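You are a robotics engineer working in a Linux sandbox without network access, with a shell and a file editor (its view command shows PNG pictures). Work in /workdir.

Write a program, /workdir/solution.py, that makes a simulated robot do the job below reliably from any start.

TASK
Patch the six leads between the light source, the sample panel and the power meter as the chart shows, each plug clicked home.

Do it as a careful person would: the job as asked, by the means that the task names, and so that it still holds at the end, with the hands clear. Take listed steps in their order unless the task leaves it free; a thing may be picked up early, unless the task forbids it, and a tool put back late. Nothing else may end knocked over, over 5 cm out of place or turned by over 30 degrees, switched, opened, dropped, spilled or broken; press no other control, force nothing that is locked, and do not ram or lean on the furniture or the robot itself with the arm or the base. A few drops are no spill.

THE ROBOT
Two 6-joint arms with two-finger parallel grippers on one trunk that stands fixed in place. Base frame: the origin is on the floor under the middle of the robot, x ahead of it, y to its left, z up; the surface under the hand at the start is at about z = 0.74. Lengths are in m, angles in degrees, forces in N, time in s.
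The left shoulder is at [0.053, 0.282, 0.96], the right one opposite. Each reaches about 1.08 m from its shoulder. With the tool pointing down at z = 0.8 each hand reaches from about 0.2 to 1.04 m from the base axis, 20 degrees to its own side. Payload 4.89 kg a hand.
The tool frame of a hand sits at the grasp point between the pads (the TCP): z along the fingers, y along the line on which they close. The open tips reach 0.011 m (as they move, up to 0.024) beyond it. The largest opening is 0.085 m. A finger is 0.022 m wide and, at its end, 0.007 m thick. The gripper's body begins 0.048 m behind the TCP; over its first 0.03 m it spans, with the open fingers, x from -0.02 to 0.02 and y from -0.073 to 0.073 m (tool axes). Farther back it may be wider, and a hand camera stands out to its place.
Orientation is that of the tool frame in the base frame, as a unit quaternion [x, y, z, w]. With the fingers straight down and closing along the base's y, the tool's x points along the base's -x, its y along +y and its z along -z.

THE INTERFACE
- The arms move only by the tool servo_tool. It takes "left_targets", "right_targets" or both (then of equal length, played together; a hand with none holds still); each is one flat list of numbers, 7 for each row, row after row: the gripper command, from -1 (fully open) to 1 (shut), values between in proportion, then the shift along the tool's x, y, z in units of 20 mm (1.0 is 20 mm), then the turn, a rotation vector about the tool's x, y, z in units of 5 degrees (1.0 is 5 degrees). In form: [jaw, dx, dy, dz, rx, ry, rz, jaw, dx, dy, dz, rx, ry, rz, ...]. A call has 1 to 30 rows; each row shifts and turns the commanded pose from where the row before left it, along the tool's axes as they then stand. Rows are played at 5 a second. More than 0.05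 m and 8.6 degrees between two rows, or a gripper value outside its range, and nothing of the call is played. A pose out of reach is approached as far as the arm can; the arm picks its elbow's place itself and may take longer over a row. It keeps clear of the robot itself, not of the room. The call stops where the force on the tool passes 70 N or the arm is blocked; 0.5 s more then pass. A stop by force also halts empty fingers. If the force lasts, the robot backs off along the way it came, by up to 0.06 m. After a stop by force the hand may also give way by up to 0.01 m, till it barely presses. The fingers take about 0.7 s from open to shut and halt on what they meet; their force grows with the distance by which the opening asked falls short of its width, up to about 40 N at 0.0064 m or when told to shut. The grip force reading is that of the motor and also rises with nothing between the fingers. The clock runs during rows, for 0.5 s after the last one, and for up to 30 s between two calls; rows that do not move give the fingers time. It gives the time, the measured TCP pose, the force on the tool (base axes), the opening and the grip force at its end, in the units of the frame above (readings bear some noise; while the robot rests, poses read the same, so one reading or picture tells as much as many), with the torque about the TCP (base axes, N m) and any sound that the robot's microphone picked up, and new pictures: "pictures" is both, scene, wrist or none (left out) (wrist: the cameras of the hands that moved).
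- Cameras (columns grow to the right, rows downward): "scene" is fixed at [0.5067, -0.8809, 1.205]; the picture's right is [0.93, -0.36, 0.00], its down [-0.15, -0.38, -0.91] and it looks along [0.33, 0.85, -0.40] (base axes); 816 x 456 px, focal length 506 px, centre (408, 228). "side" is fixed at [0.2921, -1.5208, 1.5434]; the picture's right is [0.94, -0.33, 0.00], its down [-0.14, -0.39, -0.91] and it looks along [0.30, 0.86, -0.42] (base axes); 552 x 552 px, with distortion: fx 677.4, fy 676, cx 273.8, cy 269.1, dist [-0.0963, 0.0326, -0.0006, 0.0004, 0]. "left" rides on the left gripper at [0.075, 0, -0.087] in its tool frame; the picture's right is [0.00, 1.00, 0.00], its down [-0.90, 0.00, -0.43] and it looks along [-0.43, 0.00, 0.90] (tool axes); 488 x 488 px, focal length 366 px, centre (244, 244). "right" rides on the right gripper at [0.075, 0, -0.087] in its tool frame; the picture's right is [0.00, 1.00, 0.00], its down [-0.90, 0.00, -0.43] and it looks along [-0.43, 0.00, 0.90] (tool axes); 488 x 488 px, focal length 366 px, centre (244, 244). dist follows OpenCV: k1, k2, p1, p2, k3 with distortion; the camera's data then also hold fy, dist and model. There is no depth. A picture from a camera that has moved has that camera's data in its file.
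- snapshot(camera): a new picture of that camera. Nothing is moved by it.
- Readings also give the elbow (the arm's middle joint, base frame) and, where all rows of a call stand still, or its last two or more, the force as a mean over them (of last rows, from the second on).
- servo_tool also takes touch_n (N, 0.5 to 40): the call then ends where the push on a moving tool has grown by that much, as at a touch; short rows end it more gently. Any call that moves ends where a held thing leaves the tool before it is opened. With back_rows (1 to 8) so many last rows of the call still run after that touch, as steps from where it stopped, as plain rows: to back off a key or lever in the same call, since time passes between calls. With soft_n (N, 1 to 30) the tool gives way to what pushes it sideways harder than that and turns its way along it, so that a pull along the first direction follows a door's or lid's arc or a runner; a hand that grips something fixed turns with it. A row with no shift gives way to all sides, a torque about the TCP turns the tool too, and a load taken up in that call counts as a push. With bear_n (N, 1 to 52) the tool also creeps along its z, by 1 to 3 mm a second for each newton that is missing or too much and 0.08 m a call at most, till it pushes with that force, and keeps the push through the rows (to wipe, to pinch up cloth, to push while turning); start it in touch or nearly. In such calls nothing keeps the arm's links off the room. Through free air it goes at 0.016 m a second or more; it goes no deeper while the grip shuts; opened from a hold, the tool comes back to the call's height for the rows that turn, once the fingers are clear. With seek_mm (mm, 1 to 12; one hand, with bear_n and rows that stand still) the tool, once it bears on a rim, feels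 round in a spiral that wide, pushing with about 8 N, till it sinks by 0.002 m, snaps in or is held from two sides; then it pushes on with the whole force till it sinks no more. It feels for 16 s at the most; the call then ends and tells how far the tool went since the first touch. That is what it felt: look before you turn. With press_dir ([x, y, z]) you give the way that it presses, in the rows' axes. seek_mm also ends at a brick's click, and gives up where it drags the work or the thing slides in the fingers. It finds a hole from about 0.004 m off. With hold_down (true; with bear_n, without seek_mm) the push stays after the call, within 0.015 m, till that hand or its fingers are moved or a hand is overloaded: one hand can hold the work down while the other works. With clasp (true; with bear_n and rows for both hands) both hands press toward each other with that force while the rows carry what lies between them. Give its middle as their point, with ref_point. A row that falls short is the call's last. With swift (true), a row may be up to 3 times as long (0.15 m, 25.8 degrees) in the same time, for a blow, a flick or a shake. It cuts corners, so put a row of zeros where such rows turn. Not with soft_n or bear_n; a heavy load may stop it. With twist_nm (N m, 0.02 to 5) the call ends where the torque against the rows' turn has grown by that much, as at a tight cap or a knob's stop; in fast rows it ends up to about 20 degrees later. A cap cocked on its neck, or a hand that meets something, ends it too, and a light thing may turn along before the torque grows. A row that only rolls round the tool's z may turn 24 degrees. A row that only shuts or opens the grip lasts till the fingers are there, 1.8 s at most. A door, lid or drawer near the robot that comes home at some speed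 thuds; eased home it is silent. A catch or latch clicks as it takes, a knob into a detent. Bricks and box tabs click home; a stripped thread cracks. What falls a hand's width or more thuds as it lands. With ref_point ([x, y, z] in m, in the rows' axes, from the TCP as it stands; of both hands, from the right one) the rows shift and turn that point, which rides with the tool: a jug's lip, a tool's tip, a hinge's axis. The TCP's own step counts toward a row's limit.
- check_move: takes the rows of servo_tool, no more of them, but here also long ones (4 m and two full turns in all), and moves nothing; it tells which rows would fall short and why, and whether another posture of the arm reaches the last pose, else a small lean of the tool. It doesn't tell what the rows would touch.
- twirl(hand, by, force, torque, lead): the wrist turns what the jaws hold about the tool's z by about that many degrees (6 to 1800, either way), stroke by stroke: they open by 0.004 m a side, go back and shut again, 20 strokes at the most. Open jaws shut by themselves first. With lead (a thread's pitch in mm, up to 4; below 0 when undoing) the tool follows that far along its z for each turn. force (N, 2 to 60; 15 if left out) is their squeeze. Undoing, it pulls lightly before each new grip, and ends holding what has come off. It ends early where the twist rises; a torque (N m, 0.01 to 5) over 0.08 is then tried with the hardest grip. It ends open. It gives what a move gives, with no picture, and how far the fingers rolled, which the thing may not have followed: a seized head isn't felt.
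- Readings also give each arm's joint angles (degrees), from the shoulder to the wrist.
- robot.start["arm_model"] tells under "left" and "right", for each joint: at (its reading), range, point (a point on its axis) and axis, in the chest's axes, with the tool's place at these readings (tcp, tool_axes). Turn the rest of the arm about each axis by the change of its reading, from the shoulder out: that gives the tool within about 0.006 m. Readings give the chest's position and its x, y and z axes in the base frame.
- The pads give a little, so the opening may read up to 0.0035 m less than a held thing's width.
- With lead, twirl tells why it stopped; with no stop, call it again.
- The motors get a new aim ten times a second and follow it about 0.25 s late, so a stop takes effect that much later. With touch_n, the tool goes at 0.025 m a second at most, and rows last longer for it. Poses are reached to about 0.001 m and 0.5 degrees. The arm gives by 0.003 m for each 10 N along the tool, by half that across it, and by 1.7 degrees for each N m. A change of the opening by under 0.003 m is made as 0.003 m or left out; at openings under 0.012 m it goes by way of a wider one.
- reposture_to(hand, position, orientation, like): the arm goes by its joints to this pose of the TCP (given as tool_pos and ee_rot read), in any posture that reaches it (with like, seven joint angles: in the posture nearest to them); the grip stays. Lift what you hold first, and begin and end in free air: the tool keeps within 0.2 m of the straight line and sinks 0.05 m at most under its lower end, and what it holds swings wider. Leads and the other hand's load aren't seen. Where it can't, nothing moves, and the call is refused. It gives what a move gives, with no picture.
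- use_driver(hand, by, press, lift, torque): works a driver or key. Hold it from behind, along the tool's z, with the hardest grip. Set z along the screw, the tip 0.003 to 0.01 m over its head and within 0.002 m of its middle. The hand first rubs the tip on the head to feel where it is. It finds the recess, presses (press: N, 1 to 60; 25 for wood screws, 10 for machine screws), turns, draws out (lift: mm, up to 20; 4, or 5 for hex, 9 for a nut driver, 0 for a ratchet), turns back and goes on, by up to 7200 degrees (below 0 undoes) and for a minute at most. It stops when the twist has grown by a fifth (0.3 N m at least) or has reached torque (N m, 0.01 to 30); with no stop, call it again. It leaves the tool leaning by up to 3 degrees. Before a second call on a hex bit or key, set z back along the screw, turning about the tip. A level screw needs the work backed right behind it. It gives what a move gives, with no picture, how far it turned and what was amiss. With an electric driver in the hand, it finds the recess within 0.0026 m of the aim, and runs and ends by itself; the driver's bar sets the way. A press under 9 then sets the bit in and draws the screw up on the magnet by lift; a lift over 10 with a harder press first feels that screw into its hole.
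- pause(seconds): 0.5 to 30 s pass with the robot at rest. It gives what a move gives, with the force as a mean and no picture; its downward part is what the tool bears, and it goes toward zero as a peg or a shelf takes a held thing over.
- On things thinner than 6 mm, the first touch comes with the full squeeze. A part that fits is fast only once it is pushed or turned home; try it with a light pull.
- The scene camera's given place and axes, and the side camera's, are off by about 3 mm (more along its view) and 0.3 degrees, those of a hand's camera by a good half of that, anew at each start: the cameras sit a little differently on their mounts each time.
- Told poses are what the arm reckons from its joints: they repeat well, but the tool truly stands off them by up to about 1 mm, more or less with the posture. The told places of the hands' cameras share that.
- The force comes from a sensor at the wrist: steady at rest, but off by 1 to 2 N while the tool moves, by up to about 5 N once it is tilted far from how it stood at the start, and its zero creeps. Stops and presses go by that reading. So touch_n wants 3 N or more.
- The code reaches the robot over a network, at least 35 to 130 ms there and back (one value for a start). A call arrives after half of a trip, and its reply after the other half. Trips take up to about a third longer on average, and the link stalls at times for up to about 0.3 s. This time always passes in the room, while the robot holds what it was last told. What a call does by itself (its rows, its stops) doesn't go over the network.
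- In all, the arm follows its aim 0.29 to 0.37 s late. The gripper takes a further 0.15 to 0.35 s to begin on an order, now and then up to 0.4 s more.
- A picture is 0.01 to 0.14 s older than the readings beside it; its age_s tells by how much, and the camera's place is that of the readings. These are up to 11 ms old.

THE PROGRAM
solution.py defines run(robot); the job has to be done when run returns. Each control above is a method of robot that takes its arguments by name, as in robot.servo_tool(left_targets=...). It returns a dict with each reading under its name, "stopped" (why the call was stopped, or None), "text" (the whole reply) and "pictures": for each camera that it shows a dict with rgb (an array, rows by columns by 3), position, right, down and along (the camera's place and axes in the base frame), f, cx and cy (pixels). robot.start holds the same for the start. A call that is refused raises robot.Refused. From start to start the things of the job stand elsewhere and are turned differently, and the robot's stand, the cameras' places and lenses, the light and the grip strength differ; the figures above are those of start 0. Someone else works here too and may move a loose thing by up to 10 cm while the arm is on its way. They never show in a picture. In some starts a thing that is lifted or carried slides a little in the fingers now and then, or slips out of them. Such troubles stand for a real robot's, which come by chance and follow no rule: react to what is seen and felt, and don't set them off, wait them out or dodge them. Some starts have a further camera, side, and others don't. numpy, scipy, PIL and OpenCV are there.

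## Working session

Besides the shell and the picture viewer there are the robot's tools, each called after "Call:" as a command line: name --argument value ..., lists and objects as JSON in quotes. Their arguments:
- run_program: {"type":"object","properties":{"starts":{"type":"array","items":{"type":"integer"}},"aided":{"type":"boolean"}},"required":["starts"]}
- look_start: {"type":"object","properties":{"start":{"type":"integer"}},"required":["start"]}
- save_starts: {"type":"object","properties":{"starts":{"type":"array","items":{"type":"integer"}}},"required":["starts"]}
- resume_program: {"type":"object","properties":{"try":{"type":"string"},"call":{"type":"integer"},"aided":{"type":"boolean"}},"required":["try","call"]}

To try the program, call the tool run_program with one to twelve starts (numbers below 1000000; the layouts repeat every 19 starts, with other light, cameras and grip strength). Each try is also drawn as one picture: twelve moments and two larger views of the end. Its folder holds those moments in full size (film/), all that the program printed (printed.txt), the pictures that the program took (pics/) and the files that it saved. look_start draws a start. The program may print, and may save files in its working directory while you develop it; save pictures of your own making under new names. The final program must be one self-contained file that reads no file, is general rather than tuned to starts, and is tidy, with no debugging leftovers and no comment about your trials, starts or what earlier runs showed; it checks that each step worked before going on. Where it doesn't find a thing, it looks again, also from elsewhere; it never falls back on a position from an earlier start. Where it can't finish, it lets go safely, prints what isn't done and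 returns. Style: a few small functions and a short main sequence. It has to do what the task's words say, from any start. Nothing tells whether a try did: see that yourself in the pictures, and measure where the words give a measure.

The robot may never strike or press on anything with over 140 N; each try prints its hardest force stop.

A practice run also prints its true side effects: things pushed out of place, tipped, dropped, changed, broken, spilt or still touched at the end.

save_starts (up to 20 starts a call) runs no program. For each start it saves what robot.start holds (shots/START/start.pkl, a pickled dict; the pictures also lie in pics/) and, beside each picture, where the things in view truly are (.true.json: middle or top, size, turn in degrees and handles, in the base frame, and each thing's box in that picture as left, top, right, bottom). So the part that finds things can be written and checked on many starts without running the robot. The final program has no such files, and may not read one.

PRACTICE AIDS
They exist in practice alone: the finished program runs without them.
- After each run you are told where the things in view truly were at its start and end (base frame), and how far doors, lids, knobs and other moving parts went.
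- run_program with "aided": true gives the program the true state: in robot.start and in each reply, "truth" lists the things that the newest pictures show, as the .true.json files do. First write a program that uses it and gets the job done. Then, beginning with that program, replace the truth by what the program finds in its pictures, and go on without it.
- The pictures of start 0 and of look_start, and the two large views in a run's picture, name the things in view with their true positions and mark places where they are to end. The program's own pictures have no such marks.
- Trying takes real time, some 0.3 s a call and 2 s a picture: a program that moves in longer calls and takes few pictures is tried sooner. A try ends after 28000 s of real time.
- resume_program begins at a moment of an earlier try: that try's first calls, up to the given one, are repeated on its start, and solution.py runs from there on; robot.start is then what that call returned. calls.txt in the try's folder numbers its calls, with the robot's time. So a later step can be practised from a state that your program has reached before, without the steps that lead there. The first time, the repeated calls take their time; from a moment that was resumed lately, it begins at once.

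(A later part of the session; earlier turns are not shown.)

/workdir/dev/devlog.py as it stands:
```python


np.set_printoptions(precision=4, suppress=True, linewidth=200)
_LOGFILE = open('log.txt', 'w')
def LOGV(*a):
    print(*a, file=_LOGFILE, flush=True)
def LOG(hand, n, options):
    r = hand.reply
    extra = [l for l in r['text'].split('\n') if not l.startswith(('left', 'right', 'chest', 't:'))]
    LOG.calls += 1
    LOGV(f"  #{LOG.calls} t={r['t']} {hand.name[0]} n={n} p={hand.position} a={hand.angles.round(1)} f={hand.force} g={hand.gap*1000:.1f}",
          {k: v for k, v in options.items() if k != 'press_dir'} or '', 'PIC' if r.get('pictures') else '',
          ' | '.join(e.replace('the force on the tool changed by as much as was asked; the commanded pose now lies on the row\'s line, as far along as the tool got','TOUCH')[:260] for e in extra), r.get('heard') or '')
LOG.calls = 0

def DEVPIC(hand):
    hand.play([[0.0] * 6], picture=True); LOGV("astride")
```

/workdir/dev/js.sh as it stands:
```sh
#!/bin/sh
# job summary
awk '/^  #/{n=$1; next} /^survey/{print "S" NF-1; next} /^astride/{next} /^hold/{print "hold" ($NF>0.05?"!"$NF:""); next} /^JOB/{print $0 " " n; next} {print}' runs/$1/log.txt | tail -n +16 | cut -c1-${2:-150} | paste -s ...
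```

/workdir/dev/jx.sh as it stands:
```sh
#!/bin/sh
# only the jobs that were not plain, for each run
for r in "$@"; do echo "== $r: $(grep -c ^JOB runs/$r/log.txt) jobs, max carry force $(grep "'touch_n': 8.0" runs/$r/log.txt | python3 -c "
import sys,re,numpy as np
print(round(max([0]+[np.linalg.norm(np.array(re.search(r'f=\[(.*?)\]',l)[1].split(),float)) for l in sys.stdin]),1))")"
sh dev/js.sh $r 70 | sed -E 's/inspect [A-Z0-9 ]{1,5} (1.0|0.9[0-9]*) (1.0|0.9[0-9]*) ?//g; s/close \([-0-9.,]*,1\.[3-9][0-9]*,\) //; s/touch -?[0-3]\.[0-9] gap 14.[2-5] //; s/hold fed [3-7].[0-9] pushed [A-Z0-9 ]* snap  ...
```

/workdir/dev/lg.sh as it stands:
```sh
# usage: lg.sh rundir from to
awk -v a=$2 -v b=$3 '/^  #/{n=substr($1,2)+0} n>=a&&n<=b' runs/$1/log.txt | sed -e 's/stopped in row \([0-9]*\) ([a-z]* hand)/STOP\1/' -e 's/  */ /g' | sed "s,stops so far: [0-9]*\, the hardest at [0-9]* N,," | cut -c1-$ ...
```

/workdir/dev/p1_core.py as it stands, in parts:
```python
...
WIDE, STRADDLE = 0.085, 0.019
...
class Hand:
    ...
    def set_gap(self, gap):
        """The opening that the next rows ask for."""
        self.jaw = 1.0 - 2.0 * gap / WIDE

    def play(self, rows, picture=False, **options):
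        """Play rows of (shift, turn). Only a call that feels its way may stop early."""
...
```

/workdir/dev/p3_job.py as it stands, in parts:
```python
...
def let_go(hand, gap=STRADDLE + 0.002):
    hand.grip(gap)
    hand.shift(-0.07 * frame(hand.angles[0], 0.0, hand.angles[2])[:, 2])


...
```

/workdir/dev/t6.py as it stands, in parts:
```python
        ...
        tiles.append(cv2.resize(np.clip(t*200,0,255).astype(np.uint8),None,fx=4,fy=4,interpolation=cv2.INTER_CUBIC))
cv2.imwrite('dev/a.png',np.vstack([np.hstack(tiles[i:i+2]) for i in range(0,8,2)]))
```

View /workdir/runs/014_start19/film.png

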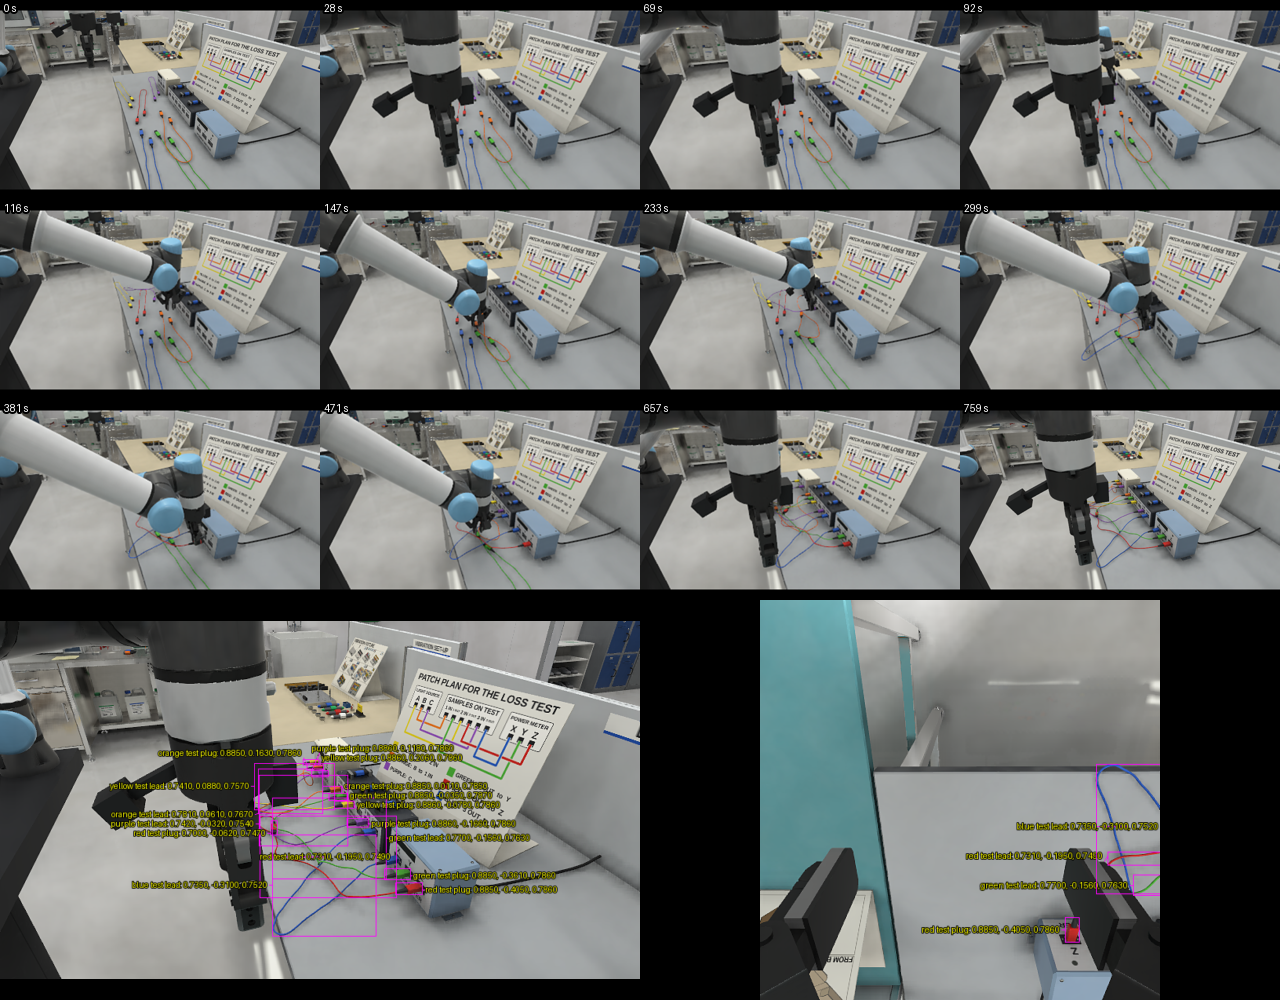

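```bash
cd /workdir; sh dev/lg.sh 014_start19 245 280 250; head -5 runs/014_start19/calls.txt; grep -n "passed its limit" runs/01[34]*/log.txt | cut -c1-260
```

```text
 #245 t=638.5 l n=1 p=[ 0.7036 -0.0443 0.7711] a=[76.6 9.6 -0. ] f=[ 0.8 -1.9 0. ] g=20.9  
 #246 t=639.6 l n=2 p=[ 0.7037 -0.0443 0.8407] a=[76.6 9.6 -0. ] f=[-0.1 -1.4 -0.4] g=20.9  
 #247 t=643.1 l n=14 p=[ 0.7139 -0.0404 1.1107] a=[ 0.2 0.3 -7.3] f=[ 0.2 0.7 -0.3] g=85.2 PIC  
survey r(0.751,-0.044,-136,1.2) o(0.713,-0.043,83,1.3)
JOB orange B left 0.031 0.0
 #248 t=647.2 l n=15 p=[ 0.7121 -0.0432 0.8331] a=[82.8 -0.1 0.2] f=[-0.2 -0.2 -0.2] g=19.2 PIC  
close (0.7135,-0.0434,83.1,1.42,False)
grasp 0.031 0.0
slide (0.708,-0.012,83)
 #249 t=648.2 l n=1 p=[ 0.717 -0.0125 0.8642] a=[83.4 -0.3 0.2] f=[ 0.1 0.1 -0.9] g=19.2  
 #250 t=649.6 l n=3 p=[ 0.7174 -0.0132 0.7827] a=[83.4 0.3 -0.3] f=[-0.1 -0.6 0.4] g=16.3  
 #251 t=651.3 l n=1 p=[ 0.7179 -0.0126 0.7683] a=[82.7 -0.3 -0.2] f=[-1.9 -0.3 2.3] g=16.3 {'touch_n': 4}  | STOP1: TOUCH 
touch 4.6
 #252 t=652.2 l n=1 p=[ 0.7168 -0.0125 0.7684] a=[83.4 0.2 0.1] f=[ 0.8 -1. 3. ] g=16.3  
 #253 t=653.5 l n=1 p=[ 0.717 -0.0124 0.7688] a=[83.4 0.2 -0.1] f=[ 2. -0.7 2.9] g=11.5  
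gap 11.5
 #254 t=655.7 l n=7 p=[0.7112 0.0191 0.7696] a=[82.8 0.3 0.3] f=[-0.5 -0.4 -0.1] g=11.5 {'touch_n': 12}  
 #255 t=657.0 l n=1 p=[0.7111 0.019 0.7697] a=[82.8 0.3 0.3] f=[-0.4 -0.6 -0.4] g=19.7  
 #256 t=658.1 l n=2 p=[0.7115 0.0191 0.8393] a=[82.8 0.2 0.3] f=[-0.2 -1.1 -0.8] g=19.7  
 #257 t=661.5 l n=13 p=[ 0.7141 -0.0386 1.1105] a=[ 0.1 0.1 -8.1] f=[-0.1 -0.5 0.1] g=85.2 PIC  
survey r(0.750,-0.044,-134,1.3) o(0.706,-0.012,93,1.6)
JOB orange B left 0.0 0.0
 #258 t=666.1 l n=18 p=[ 0.7061 -0.014 0.8353] a=[92.5 10.3 0.3] f=[-0.7 -1.3 -0.2] g=19.2 PIC  
close (0.7064,-0.0131,91.5,1.50,False)
grasp 0.0 0.0
 #259 t=667.6 l n=3 p=[ 0.7069 -0.0176 0.7852] a=[91.6 10.2 0. ] f=[-0.5 -0.9 -0.5] g=19.2  
 #260 t=669.4 l n=1 p=[ 0.7061 -0.0174 0.7656] a=[91.6 10.1 0. ] f=[-1. -0.9 -0.1] g=19.2 {'touch_n': 4}  | STOP1: TOUCH 
touch 0.3
 #261 t=670.3 l n=1 p=[ 0.7075 -0.0166 0.7695] a=[91.7 9.5 -0.4] f=[-0.1 -1.5 -0.2] g=19.2  
 #262 t=671.6 l n=1 p=[ 0.7074 -0.0169 0.7687] a=[91.7 9.5 -0.4] f=[-0.8 -1. -0.7] g=14.4  
gap 14.4
draw on
 #263 t=674.7 l n=3 p=[0.7058 0.0326 0.7808] a=[91.7 9.5 -0.4] f=[-0.7 -1.6 -0.8] g=14.4 {'touch_n': 8.0}  
 #264 t=685.2 l n=14 p=[0.841 0.1628 0.8297] a=[-0.1 9.2 0.2] f=[-0.9 -1.5 0.1] g=14.4 {'touch_n': 8.0}  
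 #265 t=686.3 l n=2 p=[0.841 0.1628 0.8299] a=[-0.1 9.2 0.2] f=[-0.6 -1.4 0.4] g=14.4 PIC  
hold orange [287.4 341.7] [0.5777 0.1985 1.9709] [-0.161 0.0595] foreign 0.000
 #266 t=690.3 l n=16 p=[0.8748 0.1625 0.8082] a=[-0. 11.3 -0.1] f=[-5.3 -2.4 0.9] g=14.4 {'touch_n': 12}  
fed 5.9
 #267 t=691.9 l n=4 p=[0.8818 0.1625 0.8083] a=[-0.2 10.9 0.3] f=[-18.8 -1.1 2.7] g=14.4 {'touch_n': 40} heard: snap |  snap
pushed B snap 12.7
 #268 t=692.8 l n=1 p=[0.8816 0.1626 0.808 ] a=[-0.2 11.5 0.3] f=[-5.8 -2.3 0.4] g=14.4  
 #269 t=694.5 l n=1 p=[0.8817 0.1626 0.808 ] a=[-0.2 11.5 0.3] f=[-0.6 -1.5 -0.5] g=21.1  
 #270 t=695.8 l n=2 p=[0.8826 0.1629 0.8786] a=[-0.2 11.8 0. ] f=[-0.3 -1.9 0.2] g=21.1  
 #271 t=698.5 l n=10 p=[ 0.7159 -0.0421 1.1094] a=[ 0.5 -0.1 -7.5] f=[0.3 0. 0.7] g=85.2 PIC  
survey r(0.751,-0.046,-133,1.2)
JOB red 2 OUT right 0.031 0.0
 #272 t=701.9 l n=12 p=[0.5807 0.4209 1.03 ] a=[-0. 0.2 -0.2] f=[ 0.2 -0.2 0.1] g=85.2  
 #273 t=706.0 r n=17 p=[ 0.7513 -0.0464 0.8305] a=[46.7 -0.3 -0.1] f=[-0.1 0.3 -0.4] g=18.7 PIC  
close
 #274 t=708.4 r n=8 p=[ 0.7143 -0.0994 1.1098] a=[-0.3 0.2 -0.3] f=[-0.6 0. -1.1] g=85.2 PIC  
survey r(0.751,-0.049,-134,1.3)
JOB red 2 OUT right -0.024 0.0
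 #275 t=711.3 r n=10 p=[ 0.7505 -0.0469 0.8342] a=[46.3 0.1 0.5] f=[-0.2 0.1 -0.7] g=19.2 PIC  
close
 #276 t=713.7 r n=8 p=[ 0.7139 -0.1004 1.1096] a=[0.1 0.1 0.2] f=[ 0. 0.6 -0.9] g=85.2 PIC  
survey r(0.751,-0.049,-134,1.3)
JOB red 2 OUT right 0.031 0.0
 #277 t=716.7 r n=10 p=[ 0.7512 -0.0503 0.8336] a=[46.3 -0.1 -0.2] f=[-0.1 0.2 -0.4] g=19.2 PIC  
close
 #278 t=719.1 r n=8 p=[ 0.7148 -0.0998 1.11 ] a=[ 0.1 -0.2 0.2] f=[-0.5 0.1 -1.3] g=84.7 PIC  
survey r(0.751,-0.049,-134,1.3)
JOB red 2 OUT right -0.024 0.0
 #279 t=722.0 r n=10 p=[ 0.752 -0.0504 0.8338] a=[46.2 -0.3 -0.2] f=[-0.7 0.3 -1.1] g=19.7 PIC  
close (0.7506,-0.0483,-134.3,1.37,True)
grasp -0.024 0.0
slide (0.793,-0.033,-134)
 #280 t=723.1 r n=1 p=[ 0.7672 -0.0316 0.8631] a=[45.6 -0. 0. ] f=[-0.5 -0.2 -1.1] g=19.7  
1 2.9 s servo_tool
2 5.0 s servo_tool
3 7.0 s servo_tool
4 8.9 s servo_tool
5 12.2 s servo_tool
runs/013_start12/log.txt:384:  #212 t=432.3 l n=16 p=[ 0.7563 -0.067   0.8346] a=[-4.9 12.8 -4.9] f=[  8.6 -30.2  -2.9] g=14.4  PIC stops so far: 1, the hardest at 118 N | stopped in row 10 (left hand): the force on the tool passed its limit at 118 N (the read
runs/013_start12/log.txt:385:interrupted stopped in row 10 (left hand): the force on the tool passed its limit at 118 N (the readings are from after the stop); the commanded pose is now the measured one
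runs/014_start19/log.txt:42:  #19 t=43.8 l n=9 p=[0.8669 0.1486 0.7668] a=[ 79.4   0.4 -24.2] f=[-2.4 -3.2  0.6] g=0.0 {'touch_n': 12}  stops so far: 1, the hardest at 70 N | stopped in row 3 (left hand): the force on the tool passed its limit at 70 N (the rea
runs/014_start19/log.txt:512:  #295 t=754.5 r n=13 p=[ 0.7085 -0.0819  0.9658] a=[43.1  1.8  3.5] f=[ 0.7 -0.2 -2.4] g=84.7  PIC stops so far: 2, the hardest at 98 N | stopped in row 8 (right hand): the force on the tool passed its limit at 98 N (the readings 
```

```bash
cd /workdir; sh dev/lg.sh 014_start19 9 34 300
```

```text
 #9 t=20.4 r n=6 p=[ 0.7753 -0.0702 1.0002] a=[-0. 64.8 0. ] f=[ 2.1 -0.4 -3.2] g=85.2 PIC 
 #10 t=23.3 r n=10 p=[ 0.7146 -0.0999 1.1098] a=[-0.2 -0. 0. ] f=[0.3 0.1 0.1] g=85.2 PIC 
survey r(0.689,-0.116,-107,1.6) r(0.738,-0.063,-107,1.6) o(0.813,-0.108,83,1.5) o(0.835,-0.176,84,1.4) y(0.682,0.034,-83,1.6) y(0.705,0.102,-83,1.6) g(0.750,-0.251,97,1.6) g(0.789,-0.311,98,1.6) b(0.685,-0.220,83,1.6) b(0.708,-0.288,83,1.6) p(0.830,0.062,-101,1.6) p(0.873,0.120,-101,1.5)
JOB purple C left -0.024 -24.0
 #11 t=28.3 r n=12 p=[ 0.5813 -0.5798 1.0296] a=[ 0.2 -0.1 0. ] f=[0.4 0.3 0.2] g=85.2 
 #12 t=32.4 l n=17 p=[0.832 0.129 0.8348] a=[ 79. 0.4 -23.7] f=[-1.5 -2.4 0.9] g=18.7 PIC 
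close (0.8723,0.1231,-100.7,1.60,False)
grasp -0.024 -24.0
slide (0.827,0.123,-101)
 #13 t=33.5 l n=1 p=[0.8242 0.1568 0.868 ] a=[ 79.4 -0.3 -24.2] f=[-2. -2.9 0.8] g=18.7 
 #14 t=35.3 l n=2 p=[0.8375 0.1541 0.8365] a=[ 79.1 0.1 -24. ] f=[-0.7 -2.8 1.5] g=13.9 
 #15 t=39.4 l n=2 p=[0.8692 0.1486 0.7669] a=[ 79.1 0.1 -24. ] f=[-0.7 -2.7 1.4] g=13.9 {'touch_n': 4} STOP2: TOUCH 
touch -0.4
 #16 t=40.3 l n=1 p=[0.8678 0.1482 0.7667] a=[ 79.1 0.1 -24. ] f=[-0.5 -2. 3.2] g=13.7 
 #17 t=41.3 l n=1 p=[0.8677 0.1482 0.7667] a=[ 79.1 0.1 -24. ] f=[ 0. -2.3 3.2] g=13.7 PIC 
astride
 #18 t=42.8 l n=1 p=[0.8677 0.1483 0.7668] a=[ 79.1 0.2 -24.1] f=[-1.2 -2. 3.8] g=7.7 
gap 7.7
 #19 t=43.8 l n=9 p=[0.8669 0.1486 0.7668] a=[ 79.4 0.4 -24.2] f=[-2.4 -3.2 0.6] g=0.0 {'touch_n': 12}  | STOP3: the force on the tool passed its limit at 70 N (the readings are from after the stop); the commanded pose is now the measured one 
 #20 t=45.1 l n=1 p=[0.867 0.1488 0.7678] a=[ 79.7 -0.3 -24.1] f=[-1.2 -3.1 0.6] g=16.1  
 #21 t=46.4 l n=2 p=[0.8386 0.1532 0.8318] a=[ 79.7 -0.3 -24.1] f=[-1.3 -2.6 0.4] g=16.1  
 #22 t=50.0 l n=14 p=[ 0.7147 -0.0416 1.1086] a=[-0.3 -0.1 -7.1] f=[ 0.2 -0.2 0.4] g=85.2 PIC  
survey r(0.689,-0.113,-107,1.6) r(0.738,-0.060,-107,1.6) o(0.812,-0.105,83,1.5) o(0.834,-0.173,84,1.4) y(0.682,0.037,-83,1.6) y(0.705,0.105,-83,1.6) g(0.749,-0.249,97,1.6) g(0.788,-0.309,97,1.6) b(0.684,-0.217,83,1.6) b(0.706,-0.285,83,1.6) p(0.831,0.064,-101,1.6) p(0.886,0.119,-90,1.5)
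JOB purple C left -0.024 27.0
 #23 t=55.8 l n=19 p=[0.8396 0.1193 0.8375] a=[-89.7 0.2 27.1] f=[-2.8 -3.6 0.6] g=18.5 PIC  
close (0.8865,0.1202,-88.0,1.58,False)
grasp -0.024 27.0
slide (0.827,0.120,-88)
 #24 t=56.9 l n=1 p=[0.8248 0.1418 0.867 ] a=[-87.9 0.2 27. ] f=[-1.1 -2.9 0. ] g=18.5  
 #25 t=58.0 l n=2 p=[0.8398 0.1424 0.8376] a=[-87.9 0.1 27.1] f=[-1.8 -2.9 1. ] g=13.7  
 #26 t=62.2 l n=2 p=[0.8762 0.1436 0.7668] a=[-88.2 -0.3 27.1] f=[-1.1 -2.5 0.8] g=13.7 {'touch_n': 4}  | STOP2: TOUCH 
touch -0.7
 #27 t=63.1 l n=1 p=[0.8752 0.144 0.7666] a=[-87.9 0.1 27.1] f=[-0.2 -2.6 2.3] g=13.2  
 #28 t=64.0 l n=1 p=[0.8751 0.144 0.7666] a=[-87.9 0.1 26.9] f=[-0.5 -2.7 2.1] g=13.7 PIC  
astride
 #29 t=65.3 l n=1 p=[0.8748 0.1441 0.7661] a=[-87.9 0.2 27. ] f=[-1.7 -3.2 2.6] g=7.7  
gap 7.7
 #30 t=68.7 l n=12 p=[0.8158 0.1442 0.7682] a=[-88.5 -0.1 26.6] f=[-0.6 -2.9 0.6] g=7.2 {'touch_n': 12}  
 #31 t=70.0 l n=1 p=[0.8156 0.1443 0.769 ] a=[-88.5 0. 26.7] f=[-1.1 -3. 3.3] g=16.1  
 #32 t=71.1 l n=2 p=[0.7834 0.1432 0.8302] a=[-88.5 -0.2 26.7] f=[-1.1 -3.2 0.6] g=16.1  
 #33 t=75.2 l n=17 p=[ 0.7149 -0.0401 1.1096] a=[ 0.1 0.2 -7.3] f=[0.1 0.1 0.3] g=85.2 PIC  
survey r(0.689,-0.113,-107,1.6) r(0.738,-0.060,-107,1.6) o(0.813,-0.105,84,1.5) o(0.835,-0.173,84,1.5) y(0.681,0.036,-83,1.6) y(0.704,0.105,-83,1.6) g(0.750,-0.248,98,1.6) g(0.789,-0.309,97,1.5) b(0.684,-0.218,83,1.6) b(0.707,-0.286,83,1.6) p(0.819,0.064,-84,1.5) p(0.826,0.119,-91,1.5)
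JOB purple C left 0.0 -0.0
 #34 t=80.4 l n=17 p=[0.8261 0.1227 0.8346] a=[-90.9 10.2 -0.2] f=[ 0.4 0.6 -0.3] g=18.7 PIC  
close (0.8283,0.1201,-90.3,1.59,False)
grasp 0.0 -0.0
```

```bash
cd /workdir; sh dev/jx.sh 014_start36 014_start31 014_start55 014_start11 014_start14 014_start15 014_start16 014_start18 014_start23 014_start26 | cut -c1-210
```

```text
== 014_start36: 28 jobs, max carry force 1.9
orange B right 0.031 24.0 #10 grasp 0.031 27.0 slide (0.823,-0.285,95) touch 0.3 gap 0.0 S12 
orange B right 0.031 27.0 #20 S12 
orange 1 IN right 0.031 27.0 #36 S11 
orange 1 IN right 0.031 27.0 #39 grasp 0.031 27.0 slide (0.808,-0.285,104) touch -0.4 gap 0.0 S11 
orange 1 IN right 0.0 -9.0 #49 grasp 0.0 -9.0 touch 0.4 gap 14.7 relay S11 
orange B right -0.166 6.0 #73 grasp -0.166 6.0 slide (0.814,-0.283,102) touch 0.4 gap 0.8 S10 
purple 3 IN right 0.0 3.0 #82 grasp 0.0 6.0 touch 0.3 gap 14.7 relay S10 
orange B right -0.121 9.0 #107 grasp -0.121 9.0 slide (0.820,-0.255,104) touch 0.4 gap 0.0 S9 
orange B right -0.136 -0.0 #116 grasp -0.136 -0.0 slide (0.821,-0.254,104) touch 0.7 gap 2.1 S9 
orange B right -0.024 -21.0 #125 grasp -0.024 -21.0 slide (0.838,-0.274,48) touch 0.2 gap 8.0 S9 
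orange B right 0.0 -6.0 #136 grasp 0.0 -6.0 touch 0.3 gap 14.7 relay S9 
orange B right -0.024 0.0 #167 grasp -0.024 0.0 slide (0.743,-0.154,38) touch 0.7 gap 8.4 S9 
red 2 OUT right #232 close (0.7358,-0.1012,-105.8,1.40,True) grasp 0.031 0.0 slide (0.713,-0.140,-95) touch 3.0 gap 11.5 S5 
blue X right 0.0 -9.0 #283 grasp 0.0 -9.0 touch 0.6 gap 15.1 relay S2 
== 014_start31: 17 jobs, max carry force 8.7
orange 1 IN right -0.024 24.0 #10 grasp -0.024 24.0 slide (0.818,-0.288,93) touch -0.5 gap 8.0 S12 
orange 1 IN right #21 (0.8127,-0.2697,76.0,0.93, OK S11 
red Z right -0.024 -0.0 #154 back out draw on snag stopped in row 10 (right hand): the force on the tool changed by  S3 
purple C left -0.024 -12.0 #194 grasp -0.024 -9.0 slide (0.798,-0.079,-95) touch 4.2 gap 1.6 S1 
purple C left 0.031 0.0 #206 grasp 0.0 12.0 touch -0.0 gap 15.2 draw on relay snag stopped in row 8 (left hand): the force on the tool changed by as interrupted stopped in row 7 (left hand): the force on the to
== 014_start55: 22 jobs, max carry force 1.6
orange B right 0.031 27.0 #10 grasp 0.031 24.0 slide (0.821,-0.284,95) touch -0.9 gap 0.0 S12 
purple 3 IN right 0.0 3.0 #34 grasp 0.0 3.0 touch 0.1 gap 14.7 relay S11 
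orange 1 IN right -0.024 9.0 #59 close (0.8375,-0.2279,103.0,1.46,True) grasp -0.024 9.0 slide (0.807,-0.280,103) touch -0.2 gap 8.4 S10 
orange B right -0.121 -9.0 #83 grasp -0.121 -9.0 slide (0.813,-0.285,102) touch -0.2 gap 2.1 S9 
orange B right -0.024 -18.0 #93 grasp -0.024 -18.0 slide (0.838,-0.284,63) touch -0.7 gap 8.0 S9 
orange B right 0.0 -6.0 #104 grasp 0.0 -6.0 touch -0.1 gap 14.7 relay S9 
red 2 OUT right #198 close (0.7341,-0.0994,-108.2,1.35,True) grasp 0.031 0.0 slide (0.704,-0.151,-95) touch 2.6 gap 11.5 S3 
red Z right -0.024 0.0 #252 close (0.7867,-0.0478,-111.2,1.51,True) grasp -0.024 0.0 slide (0.776,0.011,-111) touch 1.1 gap 8.4 S1 
red Z right 0.031 0.0 #262 close (0.7757,0.0103,-114.5,1.19,True) grasp -0.024 0.0 slide (0.765,0.069,-114) touch 0.3 gap 8.4 S1 
== 014_start11: 26 jobs, max carry force 1.9
purple C right -0.024 -21.0 #10 grasp -0.024 -21.0 slide (0.819,-0.040,-104) touch 1.1 gap 7.9 S12 
orange 1 IN right 0.0 -9.0 #34 grasp 0.0 -9.0 touch 1.3 gap 14.7 relay S11 
orange B right 0.0 -6.0 #58 grasp 0.0 -6.0 touch 1.2 gap 14.7 relay S10 
orange B left #69 touch 0.1 gap 14.7 relay S10 
orange B left -0.024 0.0 #81 grasp -0.024 -0.0 slide (0.708,-0.200,-5) touch 0.3 gap 8.4 S10 
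red 2 OUT right #161 close (0.6806,-0.1611,-123.8,1.46,True) grasp 0.031 0.0 slide (0.691,-0.220,-124) touch 1.5 gap 11.7 S5 
red 2 OUT right #175 draw on hold fed 2.4 sought 7.2 pushed 2 OUT snap 12.4 S4 
red Z right 0.031 0.0 #190 close (0.7402,-0.1200,-116.5,1.48,True) grasp 0.031 0.0 slide (0.706,-0.149,-116) touch 6.7 S4 
green 1 OUT right #197 close (0.7919,-0.0290,61.0,1.43,True) grasp -0.024 0.0 slide (0.717,-0.056,61) touch 9.6 S4 
green 1 OUT right #204 close (0.7918,-0.0288,62.1,1.55,True) grasp 0.031 0.0 slide (0.781,0.030,62) touch 8.9 S4 
green 1 OUT right #211 close (0.7920,-0.0278,63.2,1.59,True) grasp -0.024 0.0 slide (0.736,-0.048,63) touch 9.4 S4 
green 1 OUT right #219 close (0.7917,-0.0275,63.4,1.59,True) grasp 0.031 0.0 slide (0.781,0.032,63) touch 7.9 S4 
green 1 OUT right #227 close (0.7919,-0.0264,64.8,1.52,True) hold fed 0.2 sought 1.9 OK S3 
purple 3 IN right 0.031 -6.0 #257 grasp 0.031 -6.0 slide (0.741,-0.122,-95) touch 10.9 S2 
purple 3 IN right 0.031 -6.0 #264 grasp 0.031 -6.0 slide (0.742,-0.122,-93) touch 8.9 S2 
purple 3 IN right -0.061 -0.0 #271 grasp -0.061 -0.0 slide (0.760,-0.042,-95) touch 3.5 gap 1.5 S2 
== 014_start14: 18 jobs, max carry force 1.6
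purple C left 0.0 12.0 #10 grasp 0.0 12.0 touch -1.0 gap 15.2 relay S12 
orange 1 IN right -0.024 21.0 #50 grasp -0.024 21.0 slide (0.768,-0.273,99) touch -0.2 gap 8.1 S10 
orange 1 IN right #61 (0.7598,-0.2570,84.0,0.95, OK S9 
red Z right #100 touch 0.4 gap 15.2 relay S7 
red Z right #110 touch 2.8 gap 14.8 relay S7 
orange B right #188 relay snag stopped in row 3 (right hand): the held thing left the tool; the  interrupted stopped in row 3 (right hand): the held thing left the too S2 
== 014_start15: 25 jobs, max carry force 6.3
orange 1 IN right -0.024 21.0 #10 grasp -0.024 24.0 slide (0.753,-0.107,95) touch -0.4 gap 7.9 S12 
purple 3 IN right 0.031 21.0 #34 grasp -0.024 21.0 slide (0.761,0.180,-84) touch -0.4 gap 7.9 S11 
purple 3 IN right 0.0 6.0 #59 grasp 0.0 6.0 touch -0.1 gap 14.8 relay S10 
green Y right #153 close (0.6865,-0.0457,62.1,1.18,) touch 2.0 gap 14.8 back out snag stopped in row 1 (right hand): the force on the tool changed by a interrupted stopped in row 4 (right hand): the force on th
green Y right -0.024 0.0 #194 grasp -0.024 0.0 slide (0.682,-0.064,46) touch 2.8 gap 8.3 S2 
orange B left -0.024 0.0 #217 close (0.7364,-0.0471,63.3,1.20,True) grasp -0.024 0.0 slide (0.680,-0.068,63) touch 6.3 S1 
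orange B left 0.031 0.0 #225 close (0.7353,-0.0431,60.0,1.27,True) grasp 0.031 0.0 slide (0.725,0.016,60) touch 12.1 S1 
orange B left -0.024 0.0 #232 close (0.7352,-0.0434,57.4,1.34,True) grasp -0.024 0.0 slide (0.679,-0.064,57) touch 8.0 S1 
orange B left -0.024 0.0 #239 close (0.7364,-0.0434,57.1,1.31,True) grasp -0.024 0.0 slide (0.680,-0.064,57) touch 7.7 S1 
orange B left 0.031 0.0 #246 close (0.7354,-0.0436,58.9,1.33,True) grasp 0.031 0.0 slide (0.725,0.015,59) touch 6.3 S1 
orange B left 0.031 0.0 #253 close (0.7355,-0.0442,56.0,1.30,True) touch 8.5 S1 
orange B left -0.046 0.0 #259 grasp -0.046 0.0 slide (0.682,-0.066,56) touch 3.4 gap 1.4 S1 
orange B left 0.031 0.0 #268 close (0.6805,-0.0627,58.2,1.46,True) grasp -0.024 0.0 slide (0.691,-0.122,58) touch 3.8 gap 5.8 S1 
== 014_start16: 19 jobs, max carry force 2.9
blue 3 OUT right #10 snag stopped in row 2 (right hand): the held thing left the tool; the  interrupted stopped in row 2 (right hand): the held thing left the too S12 
blue X right -0.024 0.0 #32 grasp -0.024 0.0 slide (0.693,-0.303,39) touch 0.7 gap 8.3 S11 
purple C left 0.0 6.0 #55 grasp 0.0 6.0 touch 0.2 gap 14.8 relay S10 
purple C left #67 touch 0.3 gap 15.1 relay S10 
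purple C left -0.024 0.0 #79 grasp -0.024 0.0 slide (0.732,0.104,-95) touch 0.3 gap 7.9 S10 
orange B right 0.0 -12.0 #102 grasp 0.0 -12.0 touch -0.1 gap 15.1 relay S9 
green 1 OUT right -0.024 0.0 #224 draw on snag stopped in row 11 (right hand): the force on the tool changed by  S1 
== 014_start18: 24 jobs, max carry force 3.2
purple C left -0.024 15.0 #10 grasp -0.024 18.0 slide (0.805,0.134,-83) touch 0.3 gap 8.1 S12 
orange 1 IN right 0.0 -9.0 #35 grasp 0.0 -9.0 touch 1.0 gap 15.2 relay S11 
green 1 OUT right #176 close (0.7419,-0.1531,84.8,1.18,) touch 6.0 S3 
green 1 OUT right #182 close (0.7400,-0.1518,83.8,1.08,) touch 4.9 gap 14.4 back out draw on OK S2 
green Y right -0.024 -0.0 #197 close (0.7689,-0.1099,87.7,1.23,True) grasp -0.024 0.0 slide (0.708,-0.161,88) touch 13.6 S2 
orange B left 0.031 -0.0 #204 grasp 0.031 -0.0 slide (0.767,-0.052,93) touch 3.4 gap 11.5 S2 
orange B left 0.031 -0.0 #215 grasp 0.031 -0.0 slide (0.781,-0.040,92) touch 3.4 gap 11.5 S2 
orange B left 0.031 -0.0 #225 grasp 0.031 0.0 slide (0.791,-0.022,90) touch 1.1 gap 11.5 S2 
orange B left 0.031 -0.0 #235 grasp 0.031 0.0 slide (0.793,-0.003,87) touch 0.9 gap 11.5 S2 
orange B left 0.031 0.0 #245 grasp 0.031 0.0 slide (0.803,0.015,85) touch 0.9 gap 11.5 S2 
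orange B left 0.031 0.0 #256 grasp 0.0 -15.0 draw on relay S2 
green Y right #281 hold fed 1.7 sought 8.0 pushed Y snap 12.7 
== 014_start23: 23 jobs, max carry force 2.1
orange B left 0.031 -24.0 #10 grasp 0.031 -24.0 slide (0.813,-0.161,84) touch 0.1 gap 0.0 S12 
green Y right -0.024 21.0 #21 grasp -0.024 21.0 slide (0.791,-0.283,95) touch -0.3 gap 8.1 S12 
orange B right 0.0 -12.0 #46 grasp 0.0 -12.0 touch -0.3 gap 15.1 relay S11 
purple C left -0.024 -15.0 #100 grasp -0.024 -18.0 slide (0.830,0.010,-95) touch 0.5 gap 8.3 S8 
purple C left 0.0 3.0 #112 grasp 0.0 3.0 touch 0.8 gap 14.8 relay S8 
orange 1 IN right 0.0 -3.0 #136 grasp 0.0 -3.0 relay S7 
red 2 OUT right #202 draw on snag stopped in row 11 (right hand): the force on the tool changed by  S3 
red 2 OUT right 0.031 0.0 #214 close (0.7054,0.0898,-101.5,1.61,True) grasp 0.031 0.0 slide (0.735,0.038,-95) touch 2.4 gap 11.7 S3 
red Z right #237 draw on snag stopped in row 8 (right hand): the force on the tool changed by a S2 
red Z right #249 draw on snag stopped in row 7 (right hand): the force on the tool changed by a S2 
red Z right #261 draw on snag stopped in row 7 (right hand): the force on the tool changed by a S2 
== 014_start26: 16 jobs, max carry force 1.8
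purple C left -0.024 -18.0 #10 grasp -0.024 -18.0 slide (0.775,0.093,-107) touch -0.8 gap 8.3 S12 
orange 1 IN left 0.031 18.0 #35 grasp -0.024 21.0 slide (0.758,-0.135,94) touch -0.8 gap 8.3 S11 
orange 1 IN right #46 (0.7529,-0.1177,76.7,0.93, relay S11 
purple 3 IN left -0.024 -3.0 #193 close (0.7501,0.0441,-109.3,1.53,True) grasp -0.024 -3.0 slide (0.740,0.103,-95) touch 1.1 gap 8.3 S1 
```

```bash
cd /workdir; cat > dev/dbg_tail.py <<'EOF'

def run(robot):
    print(robot.start.keys(), robot.start['pictures'].keys())
    if 'right' not in robot.start['pictures']:
        robot.start['pictures'].update(robot.snapshot(camera='right')['pictures'])
    hand = Hand(robot, "right"); hand.jaw = 1.0
    def pic():
        robot.snapshot(camera='scene'); robot.snapshot(camera='right')
    pic()
    let_go(hand, 0.019)
    pic()
    hand.set_gap(WIDE)
    rows = hand.rows([(np.array([0.7146, -0.1, 1.11]), (0.0, 0.0))])
    for k in range(0, 8, 2):
        hand.play(rows[k:k+2], touch_n=8)
        pic()
EOF
cat dev/p1_core.py dev/p2_plugs.py dev/p3_job.py dev/devlog.py dev/dbg_tail.py > solution.py
```

```text
(no output)
```

Call:
resume_program --try "014_start19" --call 292

```text
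start 19: the program ran to its end; ended at 762 s after 19 calls; force stops 1, the hardest at 70 N; side effects: none; picture: runs/015_start19/film.png
truly, at the start (base frame, m): yellow test lead middle [0.669, 0.237, 0.742]; yellow test plug middle [0.682, 0.036, 0.745], turned -172.0 degrees; yellow test plug middle [0.705, 0.105, 0.745], turned -172.0 degrees; orange test lead middle [0.804, -0.302, 0.743]; orange test plug middle [0.814, -0.108, 0.745], turned -8.0 degrees; orange test plug middle [0.837, -0.176, 0.745], turned -8.0 degrees; purple test lead middle [0.878, 0.256, 0.742]; purple test plug middle [0.831, 0.065, 0.745], turned 170.0 degrees; purple test plug middle [0.874, 0.123, 0.745], turned 170.0 degrees; green test lead middle [0.789, -0.448, 0.742]; green test plug middle [0.751, -0.252, 0.745], turned 7.0 degrees; green test plug middle [0.791, -0.313, 0.745], turned 7.0 degrees; red test lead middle [0.759, 0.072, 0.742]; red test plug middle [0.69, -0.114, 0.745], turned 164.0 degrees; red test plug middle [0.739, -0.061, 0.745], turned 164.0 degrees; blue test lead middle [0.673, -0.422, 0.742]
truly, at the end (base frame, m): yellow test lead middle [0.739, 0.084, 0.756]; yellow test plug middle [0.886, -0.078, 0.786], turned -90.0 degrees; yellow test plug middle [0.886, 0.206, 0.786], turned -90.0 degrees; orange test lead middle [0.763, 0.005, 0.762]; orange test plug middle [0.885, 0.163, 0.787], turned -91.0 degrees; orange test plug middle [0.885, 0.01, 0.786], turned -90.0 degrees; purple test lead middle [0.741, -0.03, 0.754]; purple test plug middle [0.886, -0.166, 0.786], turned -90.0 degrees; purple test plug middle [0.886, 0.118, 0.786], turned -90.0 degrees; green test lead middle [0.767, -0.174, 0.762]; green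 test plug middle [0.886, -0.362, 0.786], turned -91.0 degrees; green test plug middle [0.885, -0.035, 0.786], turned -89.0 degrees; red test lead middle [0.732, -0.192, 0.753]; red test plug middle [0.885, -0.405, 0.786], turned -92.0 degrees; red test plug middle [0.697, -0.062, 0.747], turned 164.0 degrees; blue test lead middle [0.735, -0.312, 0.752]
dict_keys(['stopped', 'text', 't', 'left_tool_pos', 'left_ee_rot', 'left_ft_force', 'left_wrist_torque', 'left_finger_gap', 'left_finger_force', 'left_joint angles', 'left_elbow', 'right_tool_pos', 'right_ee_rot', 'right_ft_force', 'right_wrist_torque', 'right_finger_gap', 'right_finger_force', 'right_joint angles', 'right_elbow', "right joints allow a turn about the tool's z of", 'chest position', 'chest axes', 'stops so far', 'pictures', 'arm_model']) dict_keys([])
```

```bash
cd /workdir; ls runs/015_start19 runs/015_start19/pics | head -50; cat runs/015_start19/log.txt | cut -c1-250; cat dev/mont.py
```

```text
runs/015_start19:
calls.txt
film
film.png
log.txt
pics
printed.txt
solution.py

runs/015_start19/pics:
342_right.json
342_right.png
343_scene.json
343_scene.png
344_right.json
344_right.png
347_scene.json
347_scene.png
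348_right.json
348_right.png
350_scene.json
350_scene.png
351_right.json
351_right.png
353_scene.json
353_scene.png
354_right.json
354_right.png
356_scene.json
356_scene.png
357_right.json
357_right.png
359_scene.json
359_scene.png
360_right.json
360_right.png
  #1 t=751.5 r n=1 p=[ 0.6889 -0.0946  0.7678] a=[84.5  0.3 -0.1] f=[ 0.6  0.1 -0.5] g=19.2   stops so far: 1, the hardest at 70 N 
  #2 t=752.6 r n=2 p=[ 0.6888 -0.0947  0.8379] a=[84.5  0.3 -0.2] f=[ 0.3 -0.1 -1.5] g=19.2   stops so far: 1, the hardest at 70 N 
  #3 t=755.5 r n=2 p=[ 0.6934 -0.0947  0.8878] a=[69.6  0.2  0. ] f=[ 0.1  1.6 -2.2] g=85.2 {'touch_n': 8}  stops so far: 1, the hardest at 70 N 
  #4 t=757.5 r n=2 p=[ 0.6964 -0.0929  0.9075] a=[62.8  0.4  0.7] f=[ 2.6  7.1 -3.8] g=84.7 {'touch_n': 8}  stops so far: 1, the hardest at 70 N | stopped in row 2 (right hand): TOUCH 
  #5 t=759.1 r n=2 p=[ 0.6979 -0.0927  0.919 ] a=[58.9  0.1  0.6] f=[-0.6 -0.4 -0.5] g=85.2 {'touch_n': 8}  stops so far: 1, the hardest at 70 N | stopped in row 1 (right hand): TOUCH 
  #6 t=762.0 r n=2 p=[ 0.7029 -0.0923  0.9682] a=[43.6  0.3  0.4] f=[-0.3  0.  -1.8] g=85.2 {'touch_n': 8}  stops so far: 1, the hardest at 70 N 
import pickle, numpy as np, cv2
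from PIL import Image
ims=[]
for s in range(19):
    d=pickle.load(open(f'shots/{s}/start.pkl','rb'))
    P=d.get('pictures',d)
    print(s,list(k for k in P if k in('scene','side','left','right')), d['left_tool_pos'], d['right_tool_pos'], d['chest position'], P['scene']['position'], P['scene']['f'],P['left']['f'],P['right']['f'], P['left']['rgb'].shape, P['left'].get('dist'), P['scene']['rgb'].shape)
    im=cv2.resize(P['scene']['rgb'],(816,456)).copy(); cv2.putText(im,str(s),(10,30),0,1,(255,0,0),2); ims.append(im)
ims.append(ims[0]*0)
for k in range(0,20,4):
    Image.fromarray(np.vstack([np.hstack(ims[k:k+2]),np.hstack(ims[k+2:k+4])])).save(f'dev/m{k//4}.png')
```

```bash
cd /workdir; cat > dev/g.py <<'EOF'
import sys, cv2, numpy as np
# usage: g.py cols scale crop files...
cols, scale = int(sys.argv[1]), float(sys.argv[2]); crop = None if sys.argv[3]=='-' else [int(v) for v in sys.argv[3].split(',')]
ims=[]
for f in sys.argv[4:]:
    im=cv2.imread(f)
    if crop: im=im[crop[1]:crop[3],crop[0]:crop[2]]
    im=cv2.resize(im,None,fx=scale,fy=scale,interpolation=cv2.INTER_CUBIC if scale>1 else cv2.INTER_AREA)
    cv2.putText(im,f.split('/')[-1][:-4],(4,14),0,0.45,(0,0,255),1); ims.append(im)
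while len(ims)%cols: ims.append(ims[0]*0)
cv2.imwrite('dev/a.png',np.vstack([np.hstack(ims[k:k+cols]) for k in range(0,len(ims),cols)]))
EOF
P=runs/015_start19/pics; python3 dev/g.py 3 1.1 150,100,560,456 $P/*scene.png; cp dev/a.png dev/b.png;  python3 dev/g.py 3 0.9 - $P/344_right.png $P/348_right.png $P/351_right.png $P/354_right.png $P/357_right.png $P/360_right.png
```

```text
(no output)
```

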